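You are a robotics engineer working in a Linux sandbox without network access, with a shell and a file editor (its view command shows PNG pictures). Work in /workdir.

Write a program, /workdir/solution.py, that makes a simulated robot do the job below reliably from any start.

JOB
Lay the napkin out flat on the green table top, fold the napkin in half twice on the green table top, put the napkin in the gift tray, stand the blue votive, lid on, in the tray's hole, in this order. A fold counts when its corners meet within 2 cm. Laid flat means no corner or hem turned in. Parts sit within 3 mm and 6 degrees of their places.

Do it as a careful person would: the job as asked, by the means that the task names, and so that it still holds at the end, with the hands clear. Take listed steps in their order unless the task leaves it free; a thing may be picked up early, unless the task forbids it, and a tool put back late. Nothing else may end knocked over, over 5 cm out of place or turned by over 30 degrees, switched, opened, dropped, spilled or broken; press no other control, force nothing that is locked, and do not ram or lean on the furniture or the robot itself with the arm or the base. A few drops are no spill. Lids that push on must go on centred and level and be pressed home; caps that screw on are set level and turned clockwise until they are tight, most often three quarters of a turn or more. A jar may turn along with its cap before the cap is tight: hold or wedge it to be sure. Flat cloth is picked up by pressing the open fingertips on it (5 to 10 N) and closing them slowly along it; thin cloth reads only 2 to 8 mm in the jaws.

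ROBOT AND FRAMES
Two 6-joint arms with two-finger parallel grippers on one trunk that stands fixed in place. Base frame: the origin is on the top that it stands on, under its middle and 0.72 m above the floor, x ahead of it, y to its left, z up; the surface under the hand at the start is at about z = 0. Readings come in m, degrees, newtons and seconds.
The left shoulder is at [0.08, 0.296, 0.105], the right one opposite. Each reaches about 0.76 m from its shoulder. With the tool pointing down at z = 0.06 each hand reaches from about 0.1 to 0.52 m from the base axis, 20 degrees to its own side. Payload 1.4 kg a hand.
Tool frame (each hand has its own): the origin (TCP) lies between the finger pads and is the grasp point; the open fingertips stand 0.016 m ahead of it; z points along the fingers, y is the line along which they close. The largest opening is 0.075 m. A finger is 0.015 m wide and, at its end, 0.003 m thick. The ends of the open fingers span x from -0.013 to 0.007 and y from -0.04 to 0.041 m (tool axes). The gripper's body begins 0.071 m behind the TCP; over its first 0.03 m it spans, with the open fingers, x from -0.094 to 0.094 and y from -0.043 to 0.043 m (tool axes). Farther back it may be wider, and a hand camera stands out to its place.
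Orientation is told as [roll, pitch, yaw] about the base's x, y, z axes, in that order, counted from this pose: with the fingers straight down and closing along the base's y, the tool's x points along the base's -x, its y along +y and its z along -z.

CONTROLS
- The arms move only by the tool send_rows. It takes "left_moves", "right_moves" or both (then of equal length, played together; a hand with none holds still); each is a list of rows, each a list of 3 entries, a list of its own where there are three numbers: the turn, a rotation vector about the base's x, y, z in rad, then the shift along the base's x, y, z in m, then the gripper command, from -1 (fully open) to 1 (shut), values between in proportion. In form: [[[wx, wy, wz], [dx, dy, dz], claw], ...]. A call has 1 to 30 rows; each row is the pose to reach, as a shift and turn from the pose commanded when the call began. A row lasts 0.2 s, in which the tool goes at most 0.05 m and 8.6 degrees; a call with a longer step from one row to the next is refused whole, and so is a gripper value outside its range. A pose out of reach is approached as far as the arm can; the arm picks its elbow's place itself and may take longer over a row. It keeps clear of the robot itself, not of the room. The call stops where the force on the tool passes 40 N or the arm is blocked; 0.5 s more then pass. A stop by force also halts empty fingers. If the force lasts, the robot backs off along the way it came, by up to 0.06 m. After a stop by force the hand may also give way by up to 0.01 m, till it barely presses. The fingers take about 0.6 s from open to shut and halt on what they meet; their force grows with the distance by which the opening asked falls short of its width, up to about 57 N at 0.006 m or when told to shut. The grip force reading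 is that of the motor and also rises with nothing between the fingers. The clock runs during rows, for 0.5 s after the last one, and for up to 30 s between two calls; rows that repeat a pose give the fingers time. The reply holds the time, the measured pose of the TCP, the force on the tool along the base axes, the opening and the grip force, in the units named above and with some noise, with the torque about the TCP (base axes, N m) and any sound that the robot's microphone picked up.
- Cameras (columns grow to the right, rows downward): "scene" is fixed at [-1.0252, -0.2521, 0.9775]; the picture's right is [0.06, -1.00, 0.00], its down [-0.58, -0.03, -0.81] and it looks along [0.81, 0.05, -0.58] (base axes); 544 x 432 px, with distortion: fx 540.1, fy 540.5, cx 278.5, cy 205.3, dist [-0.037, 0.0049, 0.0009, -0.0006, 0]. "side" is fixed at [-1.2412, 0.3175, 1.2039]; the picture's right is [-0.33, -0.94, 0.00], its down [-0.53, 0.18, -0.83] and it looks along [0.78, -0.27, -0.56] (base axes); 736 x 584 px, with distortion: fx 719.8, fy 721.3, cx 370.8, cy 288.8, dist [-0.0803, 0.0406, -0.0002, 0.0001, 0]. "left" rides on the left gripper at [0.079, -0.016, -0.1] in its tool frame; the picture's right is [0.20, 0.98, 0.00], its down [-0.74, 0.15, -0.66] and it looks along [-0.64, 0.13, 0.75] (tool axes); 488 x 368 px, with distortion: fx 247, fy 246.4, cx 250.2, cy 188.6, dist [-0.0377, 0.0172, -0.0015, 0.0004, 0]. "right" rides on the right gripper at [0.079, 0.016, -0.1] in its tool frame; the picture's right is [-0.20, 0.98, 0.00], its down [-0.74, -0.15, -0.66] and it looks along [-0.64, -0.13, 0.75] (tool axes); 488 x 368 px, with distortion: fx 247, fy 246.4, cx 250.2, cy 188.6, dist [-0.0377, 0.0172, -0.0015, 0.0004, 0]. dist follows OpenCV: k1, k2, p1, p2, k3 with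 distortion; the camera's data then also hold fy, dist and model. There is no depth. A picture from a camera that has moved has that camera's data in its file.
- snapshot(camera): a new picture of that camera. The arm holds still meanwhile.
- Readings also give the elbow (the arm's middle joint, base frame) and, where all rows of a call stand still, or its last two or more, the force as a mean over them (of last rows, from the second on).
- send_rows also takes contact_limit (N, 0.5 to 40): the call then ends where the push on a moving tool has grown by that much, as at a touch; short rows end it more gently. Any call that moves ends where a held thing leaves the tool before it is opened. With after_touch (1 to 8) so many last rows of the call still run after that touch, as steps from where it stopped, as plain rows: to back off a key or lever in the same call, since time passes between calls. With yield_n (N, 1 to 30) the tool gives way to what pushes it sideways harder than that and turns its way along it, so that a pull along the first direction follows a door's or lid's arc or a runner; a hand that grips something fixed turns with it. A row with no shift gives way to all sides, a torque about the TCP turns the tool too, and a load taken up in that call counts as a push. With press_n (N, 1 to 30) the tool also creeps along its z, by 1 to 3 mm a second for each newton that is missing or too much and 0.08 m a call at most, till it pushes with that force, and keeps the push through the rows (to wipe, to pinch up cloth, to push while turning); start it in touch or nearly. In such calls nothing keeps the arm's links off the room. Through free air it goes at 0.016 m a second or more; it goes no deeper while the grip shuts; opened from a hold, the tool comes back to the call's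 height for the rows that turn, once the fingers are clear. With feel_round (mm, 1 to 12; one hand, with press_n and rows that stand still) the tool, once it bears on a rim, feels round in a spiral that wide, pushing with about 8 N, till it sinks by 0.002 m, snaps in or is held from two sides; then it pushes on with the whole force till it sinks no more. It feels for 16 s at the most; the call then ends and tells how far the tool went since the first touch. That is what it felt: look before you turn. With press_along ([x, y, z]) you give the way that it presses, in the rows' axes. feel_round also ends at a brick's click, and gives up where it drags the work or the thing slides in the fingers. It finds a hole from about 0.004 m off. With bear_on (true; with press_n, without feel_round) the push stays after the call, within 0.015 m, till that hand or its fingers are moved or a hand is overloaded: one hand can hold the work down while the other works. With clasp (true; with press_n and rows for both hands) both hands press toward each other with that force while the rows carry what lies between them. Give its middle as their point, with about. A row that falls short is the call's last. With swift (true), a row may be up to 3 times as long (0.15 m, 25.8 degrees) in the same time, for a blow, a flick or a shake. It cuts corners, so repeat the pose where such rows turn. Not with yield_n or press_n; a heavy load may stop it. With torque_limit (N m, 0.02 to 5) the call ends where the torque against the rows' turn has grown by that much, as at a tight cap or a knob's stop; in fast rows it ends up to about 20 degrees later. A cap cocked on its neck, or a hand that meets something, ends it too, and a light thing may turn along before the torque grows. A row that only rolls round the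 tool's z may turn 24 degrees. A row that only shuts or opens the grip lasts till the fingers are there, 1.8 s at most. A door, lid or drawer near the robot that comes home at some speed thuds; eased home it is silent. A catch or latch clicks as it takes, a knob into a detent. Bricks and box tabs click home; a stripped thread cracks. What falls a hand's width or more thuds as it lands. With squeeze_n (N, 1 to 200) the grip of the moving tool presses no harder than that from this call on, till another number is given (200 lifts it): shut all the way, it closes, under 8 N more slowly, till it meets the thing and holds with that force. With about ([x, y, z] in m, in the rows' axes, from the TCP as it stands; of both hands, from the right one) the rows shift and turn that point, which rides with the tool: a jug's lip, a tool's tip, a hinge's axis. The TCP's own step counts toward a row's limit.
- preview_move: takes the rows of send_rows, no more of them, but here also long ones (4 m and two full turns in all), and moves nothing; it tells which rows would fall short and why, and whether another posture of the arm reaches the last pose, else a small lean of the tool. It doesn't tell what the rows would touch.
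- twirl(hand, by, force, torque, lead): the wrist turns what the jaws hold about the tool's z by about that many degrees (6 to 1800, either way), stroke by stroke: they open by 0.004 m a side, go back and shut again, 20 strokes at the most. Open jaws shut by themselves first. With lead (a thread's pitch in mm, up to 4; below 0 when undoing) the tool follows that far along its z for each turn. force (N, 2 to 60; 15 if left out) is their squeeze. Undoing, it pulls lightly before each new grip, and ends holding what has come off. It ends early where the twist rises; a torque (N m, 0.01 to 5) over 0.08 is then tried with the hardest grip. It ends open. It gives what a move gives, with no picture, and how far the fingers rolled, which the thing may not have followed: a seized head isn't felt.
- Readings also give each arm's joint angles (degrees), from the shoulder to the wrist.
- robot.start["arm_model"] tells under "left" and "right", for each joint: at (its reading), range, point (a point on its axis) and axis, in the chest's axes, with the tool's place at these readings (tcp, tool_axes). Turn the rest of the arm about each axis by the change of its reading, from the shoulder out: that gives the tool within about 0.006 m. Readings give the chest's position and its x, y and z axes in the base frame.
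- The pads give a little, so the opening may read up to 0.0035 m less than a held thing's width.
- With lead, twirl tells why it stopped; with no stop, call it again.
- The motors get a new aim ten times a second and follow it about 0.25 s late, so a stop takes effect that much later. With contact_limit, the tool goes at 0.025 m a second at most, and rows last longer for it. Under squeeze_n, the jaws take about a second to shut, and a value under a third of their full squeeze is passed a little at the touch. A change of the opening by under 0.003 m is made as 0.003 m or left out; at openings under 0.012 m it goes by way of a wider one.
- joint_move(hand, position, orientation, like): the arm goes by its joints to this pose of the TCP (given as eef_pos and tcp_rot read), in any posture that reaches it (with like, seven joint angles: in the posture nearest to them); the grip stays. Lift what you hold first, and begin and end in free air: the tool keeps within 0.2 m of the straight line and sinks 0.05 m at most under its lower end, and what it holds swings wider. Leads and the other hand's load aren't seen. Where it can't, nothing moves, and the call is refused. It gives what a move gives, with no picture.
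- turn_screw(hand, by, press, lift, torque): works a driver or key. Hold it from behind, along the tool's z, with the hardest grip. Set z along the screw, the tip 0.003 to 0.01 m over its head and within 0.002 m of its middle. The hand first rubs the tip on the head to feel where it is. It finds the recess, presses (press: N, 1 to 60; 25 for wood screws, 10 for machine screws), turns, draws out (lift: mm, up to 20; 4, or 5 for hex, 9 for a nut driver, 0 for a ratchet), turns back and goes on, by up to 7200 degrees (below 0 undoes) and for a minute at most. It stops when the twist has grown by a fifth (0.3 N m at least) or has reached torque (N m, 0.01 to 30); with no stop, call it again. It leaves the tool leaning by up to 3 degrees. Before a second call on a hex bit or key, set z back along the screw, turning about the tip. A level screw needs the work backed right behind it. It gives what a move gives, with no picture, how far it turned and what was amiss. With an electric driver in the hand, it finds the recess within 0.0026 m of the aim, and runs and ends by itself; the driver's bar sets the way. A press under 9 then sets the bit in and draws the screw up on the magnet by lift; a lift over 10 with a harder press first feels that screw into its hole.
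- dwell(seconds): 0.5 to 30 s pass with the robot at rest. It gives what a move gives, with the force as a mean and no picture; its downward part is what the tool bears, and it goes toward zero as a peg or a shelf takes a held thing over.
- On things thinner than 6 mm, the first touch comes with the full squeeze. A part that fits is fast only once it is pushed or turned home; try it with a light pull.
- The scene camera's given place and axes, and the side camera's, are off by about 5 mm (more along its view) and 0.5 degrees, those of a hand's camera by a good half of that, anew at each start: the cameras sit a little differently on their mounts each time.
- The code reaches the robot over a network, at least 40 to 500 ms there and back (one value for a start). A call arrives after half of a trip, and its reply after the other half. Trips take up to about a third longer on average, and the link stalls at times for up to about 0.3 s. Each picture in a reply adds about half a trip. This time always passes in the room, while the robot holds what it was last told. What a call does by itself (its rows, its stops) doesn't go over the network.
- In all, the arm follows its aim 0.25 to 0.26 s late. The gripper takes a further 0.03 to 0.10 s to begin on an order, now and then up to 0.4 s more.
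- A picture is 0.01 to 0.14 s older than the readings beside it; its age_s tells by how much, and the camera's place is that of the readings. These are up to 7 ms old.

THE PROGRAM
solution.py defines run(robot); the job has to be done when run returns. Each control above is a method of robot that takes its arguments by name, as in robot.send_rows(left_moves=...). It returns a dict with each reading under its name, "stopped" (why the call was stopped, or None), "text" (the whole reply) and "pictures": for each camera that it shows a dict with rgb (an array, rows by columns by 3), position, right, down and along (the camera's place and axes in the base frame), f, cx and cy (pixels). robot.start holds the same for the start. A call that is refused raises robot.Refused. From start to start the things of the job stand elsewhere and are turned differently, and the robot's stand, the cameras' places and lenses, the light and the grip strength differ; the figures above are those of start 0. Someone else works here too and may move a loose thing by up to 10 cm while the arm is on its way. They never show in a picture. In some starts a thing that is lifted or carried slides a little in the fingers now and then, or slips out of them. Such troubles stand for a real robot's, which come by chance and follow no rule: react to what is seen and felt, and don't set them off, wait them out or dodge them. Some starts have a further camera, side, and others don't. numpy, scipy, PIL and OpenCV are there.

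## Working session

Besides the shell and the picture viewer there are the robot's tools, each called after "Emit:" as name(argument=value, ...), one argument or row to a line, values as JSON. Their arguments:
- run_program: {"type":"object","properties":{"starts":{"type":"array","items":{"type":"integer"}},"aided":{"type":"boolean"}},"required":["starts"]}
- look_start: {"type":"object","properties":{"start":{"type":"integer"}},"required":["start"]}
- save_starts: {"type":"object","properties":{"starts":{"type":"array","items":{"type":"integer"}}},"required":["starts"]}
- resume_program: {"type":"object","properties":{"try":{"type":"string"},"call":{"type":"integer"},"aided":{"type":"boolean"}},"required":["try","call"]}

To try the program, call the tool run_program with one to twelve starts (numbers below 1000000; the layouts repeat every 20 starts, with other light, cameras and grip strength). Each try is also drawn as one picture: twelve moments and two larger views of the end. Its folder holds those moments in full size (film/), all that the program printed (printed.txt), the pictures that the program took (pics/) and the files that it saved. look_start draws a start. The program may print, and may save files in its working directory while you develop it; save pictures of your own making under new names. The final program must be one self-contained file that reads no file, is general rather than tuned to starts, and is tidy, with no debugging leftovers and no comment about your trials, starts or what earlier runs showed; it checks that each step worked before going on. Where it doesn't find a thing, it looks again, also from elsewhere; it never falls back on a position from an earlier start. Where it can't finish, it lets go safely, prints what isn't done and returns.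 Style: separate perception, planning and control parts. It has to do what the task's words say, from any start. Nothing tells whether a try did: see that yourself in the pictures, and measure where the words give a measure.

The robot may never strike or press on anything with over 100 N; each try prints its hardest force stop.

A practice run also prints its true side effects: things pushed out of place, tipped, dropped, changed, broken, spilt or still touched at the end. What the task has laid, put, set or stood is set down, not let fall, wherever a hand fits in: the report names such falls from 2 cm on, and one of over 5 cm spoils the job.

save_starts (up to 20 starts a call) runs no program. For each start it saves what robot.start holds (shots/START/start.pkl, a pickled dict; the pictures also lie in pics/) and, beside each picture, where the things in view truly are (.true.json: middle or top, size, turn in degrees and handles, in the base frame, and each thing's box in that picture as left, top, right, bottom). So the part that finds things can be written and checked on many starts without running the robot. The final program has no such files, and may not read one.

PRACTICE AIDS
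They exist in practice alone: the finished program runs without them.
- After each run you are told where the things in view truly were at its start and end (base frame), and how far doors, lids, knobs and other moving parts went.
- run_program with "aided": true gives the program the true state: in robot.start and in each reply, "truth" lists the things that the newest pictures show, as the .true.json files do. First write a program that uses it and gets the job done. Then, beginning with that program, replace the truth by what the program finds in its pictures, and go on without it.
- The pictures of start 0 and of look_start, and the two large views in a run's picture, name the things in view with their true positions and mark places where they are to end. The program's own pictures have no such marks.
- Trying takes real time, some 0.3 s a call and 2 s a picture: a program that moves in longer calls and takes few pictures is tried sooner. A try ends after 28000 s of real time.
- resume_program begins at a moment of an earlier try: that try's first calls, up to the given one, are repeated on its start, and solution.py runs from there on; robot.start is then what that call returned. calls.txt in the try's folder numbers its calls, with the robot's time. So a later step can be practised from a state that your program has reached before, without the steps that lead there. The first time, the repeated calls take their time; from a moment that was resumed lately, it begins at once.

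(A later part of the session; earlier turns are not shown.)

View /workdir/view/b.png

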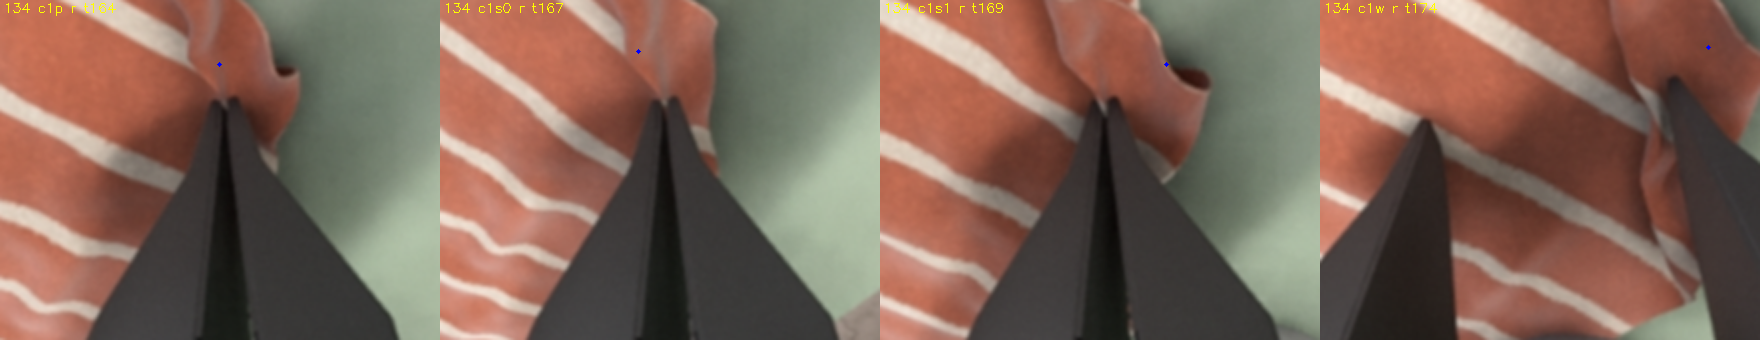

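```bash
cd /workdir; wc -l src/*.py lib/*.py
```

```text
    99 src/a_head.py
   253 src/b_kin.py
   210 src/c_motion.py
    82 src/d_camera.py
    46 src/e_viewplan.py
   107 src/f_colour.py
   123 src/g_calib.py
    58 src/h_eyes.py
   310 src/i_cloth.py
   181 src/i_things.py
   125 src/j_grip.py
   217 src/k_flatplan.py
   118 src/k_foldplan.py
    40 src/k_partplan.py
   208 src/m_hands.py
   144 src/n_parts.py
   196 src/p_job.py
    19 lib/brief.py
    28 lib/cam.py
    18 lib/cv.py
    22 lib/cview.py
    38 lib/dev.py
    22 lib/draw.py
     6 lib/ed.py
   102 lib/exp.py
    32 lib/f2.py
    27 lib/f2b.py
    15 lib/f2c.py
    15 lib/f2d.py
    20 lib/f2one.py
    40 lib/fake.py
    14 lib/fv.py
     7 lib/hs.py
    15 lib/hv.py
     9 lib/last.py
    51 lib/posefit.py
    17 lib/pv.py
    78 lib/rob.py
    14 lib/scn.py
    17 lib/show.py
    44 lib/sv.py
    17 lib/tp.py
    11 lib/tv.py
   132 lib/x.py
  3347 total
```

```bash
cd /workdir; cat src/p_job.py; cat src/a_head.py
```

```text
class Job:
    """The steps of the job, each checked by looking. `to_do` lists what is not done yet."""

    ROUNDS, TRIES = 24, 4

    def __init__(self, motion, eyes):
        self.motion, self.eyes = motion, eyes
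        self.hands, self.parts = Hands(motion, eyes), Parts(motion, eyes)
        self.tray = self.votive = self.lid = None
        self.rounds_left = self.ROUNDS
        self.steps_done = 0

    STEPS = ("lay the napkin out flat", "fold it in half", "fold it in half again", "put it in the tray",
             "put the lid on the votive", "stand the votive in the tray's hole")

    def do(self):
        napkin = self.survey_anew()
        while napkin:
            napkin = self.fold_into_tray(self.lay_out(napkin))
        self.put_lid_on()
        self.stand_votive()

    def done(self, count):
        self.steps_done = count
        print(f"{self.motion.reply['clock']:.0f} s, done: {self.STEPS[count - 1]}")

    def clear_hands(self):
        """Lowers whatever is still held till it bears on something, lets go and takes the hands away."""
        motion = self.motion
        shut = [h for h in HANDS if motion.opening[h] == 0]
        if shut:
            motion.go({h: Move(at_height(motion.aim(h)[0], 0.01)) for h in shut}, contact_limit=8, slack=0.06)
            motion.go({h: Move(opening=FULL_OPENING) for h in shut}, least_rows=3)
        for hand in HANDS:
            self.hands.park(hand)

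    def survey(self, region):
        """Looks at the napkin, which is expected in that region, until its whole outline has been seen."""
        middle = region[:, 1].mean()
        napkin = ClothMap([0.2, middle], (0.26, 0.38), self.eyes.open_table)
        targets = {h: region[SIGN[h] * (region[:, 1] - middle) > -0.03] for h in HANDS}
        for count in range(4):
            for view in self.eyes.look(targets):
                napkin.add(view)
            rim = napkin.unseen_rim()
            if napkin.area < 0.004:
                targets = {h: disc_points([0.2, middle + SIGN[h] * (0.1 + 0.08 * count)], 0.22) for h in HANDS}
            elif len(rim) < 60:
                break
            else:
                targets = {self.parts.nearest_hand(np.median(rim, axis=0)): rim[::len(rim) // 24]}
        if napkin.area < 0.004:
            raise Unfinished("the napkin was not found")
        return napkin

    def survey_anew(self):
        """Looks at the napkin where the scene camera sees it, or else between the arms."""
        points = self.parts.see("scene").napkin_points(0.02)
        return self.survey(disc_points(np.median(points, axis=0) if len(points) > 60 else [0.2, 0.0], 0.17))

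    def spread_out(self, napkin, tried, end=None):
        """One round of spreading, by the napkin's end in the direction `end` if that is given.
        Returns the napkin as it then lies, and the holds that are not worth trying next."""
        self.steps_done, self.rounds_left = 0, self.rounds_left - 1
        if self.rounds_left < 0:
            raise Unfinished("the napkin would not come right")
        arms = self.motion.arms
        streak = end and best_streak(napkin, arms, tried, [end])
        spread = None if streak else best_spread(napkin, arms, tried)
        streak = None if spread else streak or best_streak(napkin, arms, tried)
        if not spread and not streak:
            raise Unfinished("the napkin is out of reach")
        if spread and self.hands.spread(spread, napkin):
            return self.survey(spread.region()), [spread.lay.places(min(spread.widest, SIDE))]
        if streak and self.hands.streak(*streak, napkin):
            return self.survey(disc_points([0.22, 0.0], 0.2)), []
        return self.survey_anew(), tried + [[hold.point for hold in spread.holds] if spread else [streak[1].place]]

    def lay_out(self, napkin):
        tried = []
        while not napkin.lies_neat(0):
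            napkin, tried = self.spread_out(napkin, tried)
        self.done(1)
        return napkin

    def fold_into_tray(self, napkin):
        """Folds the flat napkin twice and puts it in the tray. A step is tried again while the napkin lies as before it.
        If one goes wrong, the napkin is opened again and returned as it then lies."""
        for folds, plan in enumerate((first_fold, second_fold)):
            for count in range(self.TRIES):
                fold = plan(napkin, 0.006 * count)
                napkin = self.survey(fold.region()) if self.hands.fold(fold, napkin) else self.survey_anew()
                if not napkin.lies_neat(folds):
                    break
            if not napkin.lies_neat(folds + 1):
                return self.open_up(napkin)
            self.done(folds + 2)
        for _ in range(self.TRIES):
            if self.put_in_tray(napkin):
                return self.done(4)
            napkin = self.survey_anew()
            if not napkin.lies_neat(2):
                break
        return self.open_up(napkin)

    def open_up(self, napkin):
        """Takes a badly folded napkin by the corners of its top layer, which the folds leave on its far side, to the left."""
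        if napkin.area < 0.36 * SIDE ** 2:
            return self.spread_out(napkin, [], end=np.pi / 4)[0]
        return self.spread_out(napkin, [napkin.quadrangle()[::3]] * 3)[0]

    def find_tray(self):
        self.tray, view = self.parts.search("tray", lambda view: view.tray(), 0.15, self.tray)
        return view

    def see_tray(self, view):
        self.tray = view.tray(self.tray) or view.tray() or self.tray
        return self.tray

    def put_in_tray(self, napkin):
        """Returns whether the napkin is then seen in the tray."""
        self.find_tray()
        hand = self.parts.nearest_hand(self.tray.place)
        self.hands.park(OTHER[hand])
        delivery = Delivery(self.motion.arms[hand], napkin.quadrangle(), self.tray)
        if delivery.slide:
            self.hands.slide(hand, delivery, napkin)
            napkin = self.survey(disc_points(delivery.slide_end.point[:2] - 0.065 * heading(delivery.yaw), 0.12))
            self.hands.park(OTHER[hand])
            delivery = Delivery(self.motion.arms[hand], napkin.quadrangle(), self.tray)
        self.hands.deliver(hand, delivery, napkin, self.tray, lambda: self.see_tray(self.parts.see(hand)))
        return self.find_tray().holds_napkin(self.tray)

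    def move_part(self, shape, pose, fin_yaw, target, clear, hover, force, home):
        """Takes the lid or the votive and seats it at the place that `target` tells, from a picture or from memory.
        Returns whether it has been let go there."""
        parts, hand = self.parts, self.parts.nearest_hand(pose.place)
        cost, q = part_grip(self.motion.arms[hand], shape, pose, fin_yaw)
        held = parts.take(hand, shape, pose, q) if np.isfinite(cost) else None
        if held is None:
            return False
        for _ in range(3):
            if parts.carry(hand, shape, held, target(None), clear):
                held, place = parts.lower(hand, shape, held, target, [hover, hover])
                if place is not None and parts.seat(hand, held, place, force, home):
                    parts.let_go(hand, shape)
                    return True
            if not parts.holds(hand, shape):
                break
        parts.set_back(hand, shape, held, pose.place)
        return False

    def lid_seat(self, view):
        found = view and (view.round_thing_near(VOTIVE, self.votive) or view.round_thing(VOTIVE))
        self.votive = found or self.votive
        return self.votive.place + UP * LID_SEAT if found or not view else None

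    def hole_floor(self, view):
        hole = view and view.hole(self.see_tray(view))
        return (hole.place if hole else self.tray.at(HOLE_MIDDLE)) + UP * (TRAY_FLOOR - HOLE_MIDDLE[2])

    def put_lid_on(self):
        parts = self.parts
        for _ in range(self.TRIES):
            self.votive = parts.search("votive", lambda view: view.round_thing(VOTIVE), 0.03, self.votive)[0]
            self.lid, view = parts.search("lid", lambda view: view.round_thing(LID), 0.03, self.lid)
            if self.move_part(LID, self.lid, view.fin_yaw(self.lid), self.lid_seat, 0.088, 0.02, 10, -0.002):
                shut = parts.see(parts.nearest_hand(self.votive.place)).round_thing_near(SHUT_VOTIVE, self.votive)
                if shut:
                    self.votive = shut
                    return self.done(5)
        raise Unfinished("the lid would not go on")

    def stand_votive(self):
        parts = self.parts
        for _ in range(self.TRIES):
            self.find_tray()
            self.votive = parts.search("votive", lambda view: view.round_thing(SHUT_VOTIVE), 0.03, self.votive)[0]
            if self.move_part(SHUT_VOTIVE, self.votive, None, self.hole_floor, 0.058, 0.036, 6, 0.005):
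                view = parts.see(parts.nearest_hand(self.tray.place))
                place = self.hole_floor(None)
                standing = view.round_thing_near(SHUT_VOTIVE, Pose(place))
                if standing and np.linalg.norm(standing.place - place) < 0.01:
                    return self.done(6)
        raise Unfinished("the votive would not go into the hole")


def run(robot):
    motion = Motion(robot, robot.start["arm_model"])
    job = Job(motion, Eyes(motion, robot.start))
    try:
        job.do()
    except (Unfinished, robot.Refused) as trouble:
        print(f"Giving up: {trouble}. Not done: {'; '.join(job.STEPS[job.steps_done:])}.")
    finally:
        job.clear_hands()
import functools
import itertools

import cv2
import numpy as np
from scipy import ndimage
from scipy.spatial.distance import cdist
from scipy.spatial.transform import Rotation

HANDS = ("left", "right")
OTHER = {"left": "right", "right": "left"}
SIGN = {"left": 1, "right": -1}
JOINTS = [0, 1, 3, 4, 5, 6]        # the readings list one more joint, which is fixed
TOOL_DOWN = np.diag([-1.0, 1.0, -1.0])
UP = np.array([0.0, 0.0, 1.0])
TIP = np.array([-0.002, 0.0, 0.016])   # middle of the fingertips, tool frame
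FINGER_WIDTH = 0.015
FULL_OPENING = 0.075


class Unfinished(Exception):
    """A step of the job could not be done."""


def turn(vector):
    return Rotation.from_rotvec(vector).as_matrix()


def turn_vector(matrix):
    return Rotation.from_matrix(matrix).as_rotvec()


def unit(v):
    v = np.asarray(v, float)
    return v / (np.linalg.norm(v) + 1e-12)


def heading(angle):
    return np.array([np.cos(angle), np.sin(angle)])


def bearing(v):
    return float(np.arctan2(v[1], v[0]))


def left_of(v):
    return np.array([-v[1], v[0]])


def crossing(a, along_a, b, along_b):
    return a + along_a * np.linalg.solve(np.c_[along_a, along_b], b - a)[0]


def wrap(angle, period=2 * np.pi):
    return (angle + period / 2) % period - period / 2


def at_height(xy, z):
    return np.array([xy[0], xy[1], z], float)


def tool_axes(yaw, lean=(0.0, 0.0)):
    """Fingers down, turned by yaw, then leant so that they point toward `lean` (its length in rad)."""
    return turn([lean[1], -lean[0], 0.0]) @ turn(UP * yaw) @ TOOL_DOWN


def yaw_of(axes):
    """The yaw of the tool once its lean is taken out."""
    tilt = unit(np.cross(-UP, axes[:, 2])) * np.arccos(np.clip(-axes[2, 2], -1, 1))
    return bearing(-(turn(-tilt) @ axes)[:, 0])


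def claw_for(opening):
    return float(np.clip(1.0 - 2.0 * opening / FULL_OPENING, -1.0, 1.0))


def tip_over(xy, z, axes):
    """Where the middle of the fingertips is when their lowest part is above `xy` at height z."""
    return at_height(xy, z) + axes[:, 0] * np.clip(axes[2, 0] / 0.2, -1, 1) * FINGER_WIDTH / 2


class Pose:
    """Where a thing's underside is and how the thing is turned; `fit` is the share of its outline that was seen there."""

    def __init__(self, place, axes=np.eye(3), fit=0.0):
        self.place, self.axes, self.fit = np.array(place, float), axes, fit

    def at(self, points):
        return self.place + np.asarray(points) @ self.axes.T

    def within(self, frame):
        return Pose(frame.axes.T @ (self.place - frame.place), frame.axes.T @ self.axes, self.fit)

    def carried_by(self, frame):
        return Pose(frame.at(self.place), frame.axes @ self.axes, self.fit)

    @property
    def tilt(self):
        return float(np.arccos(np.clip(self.axes[2, 2], -1, 1)))
```

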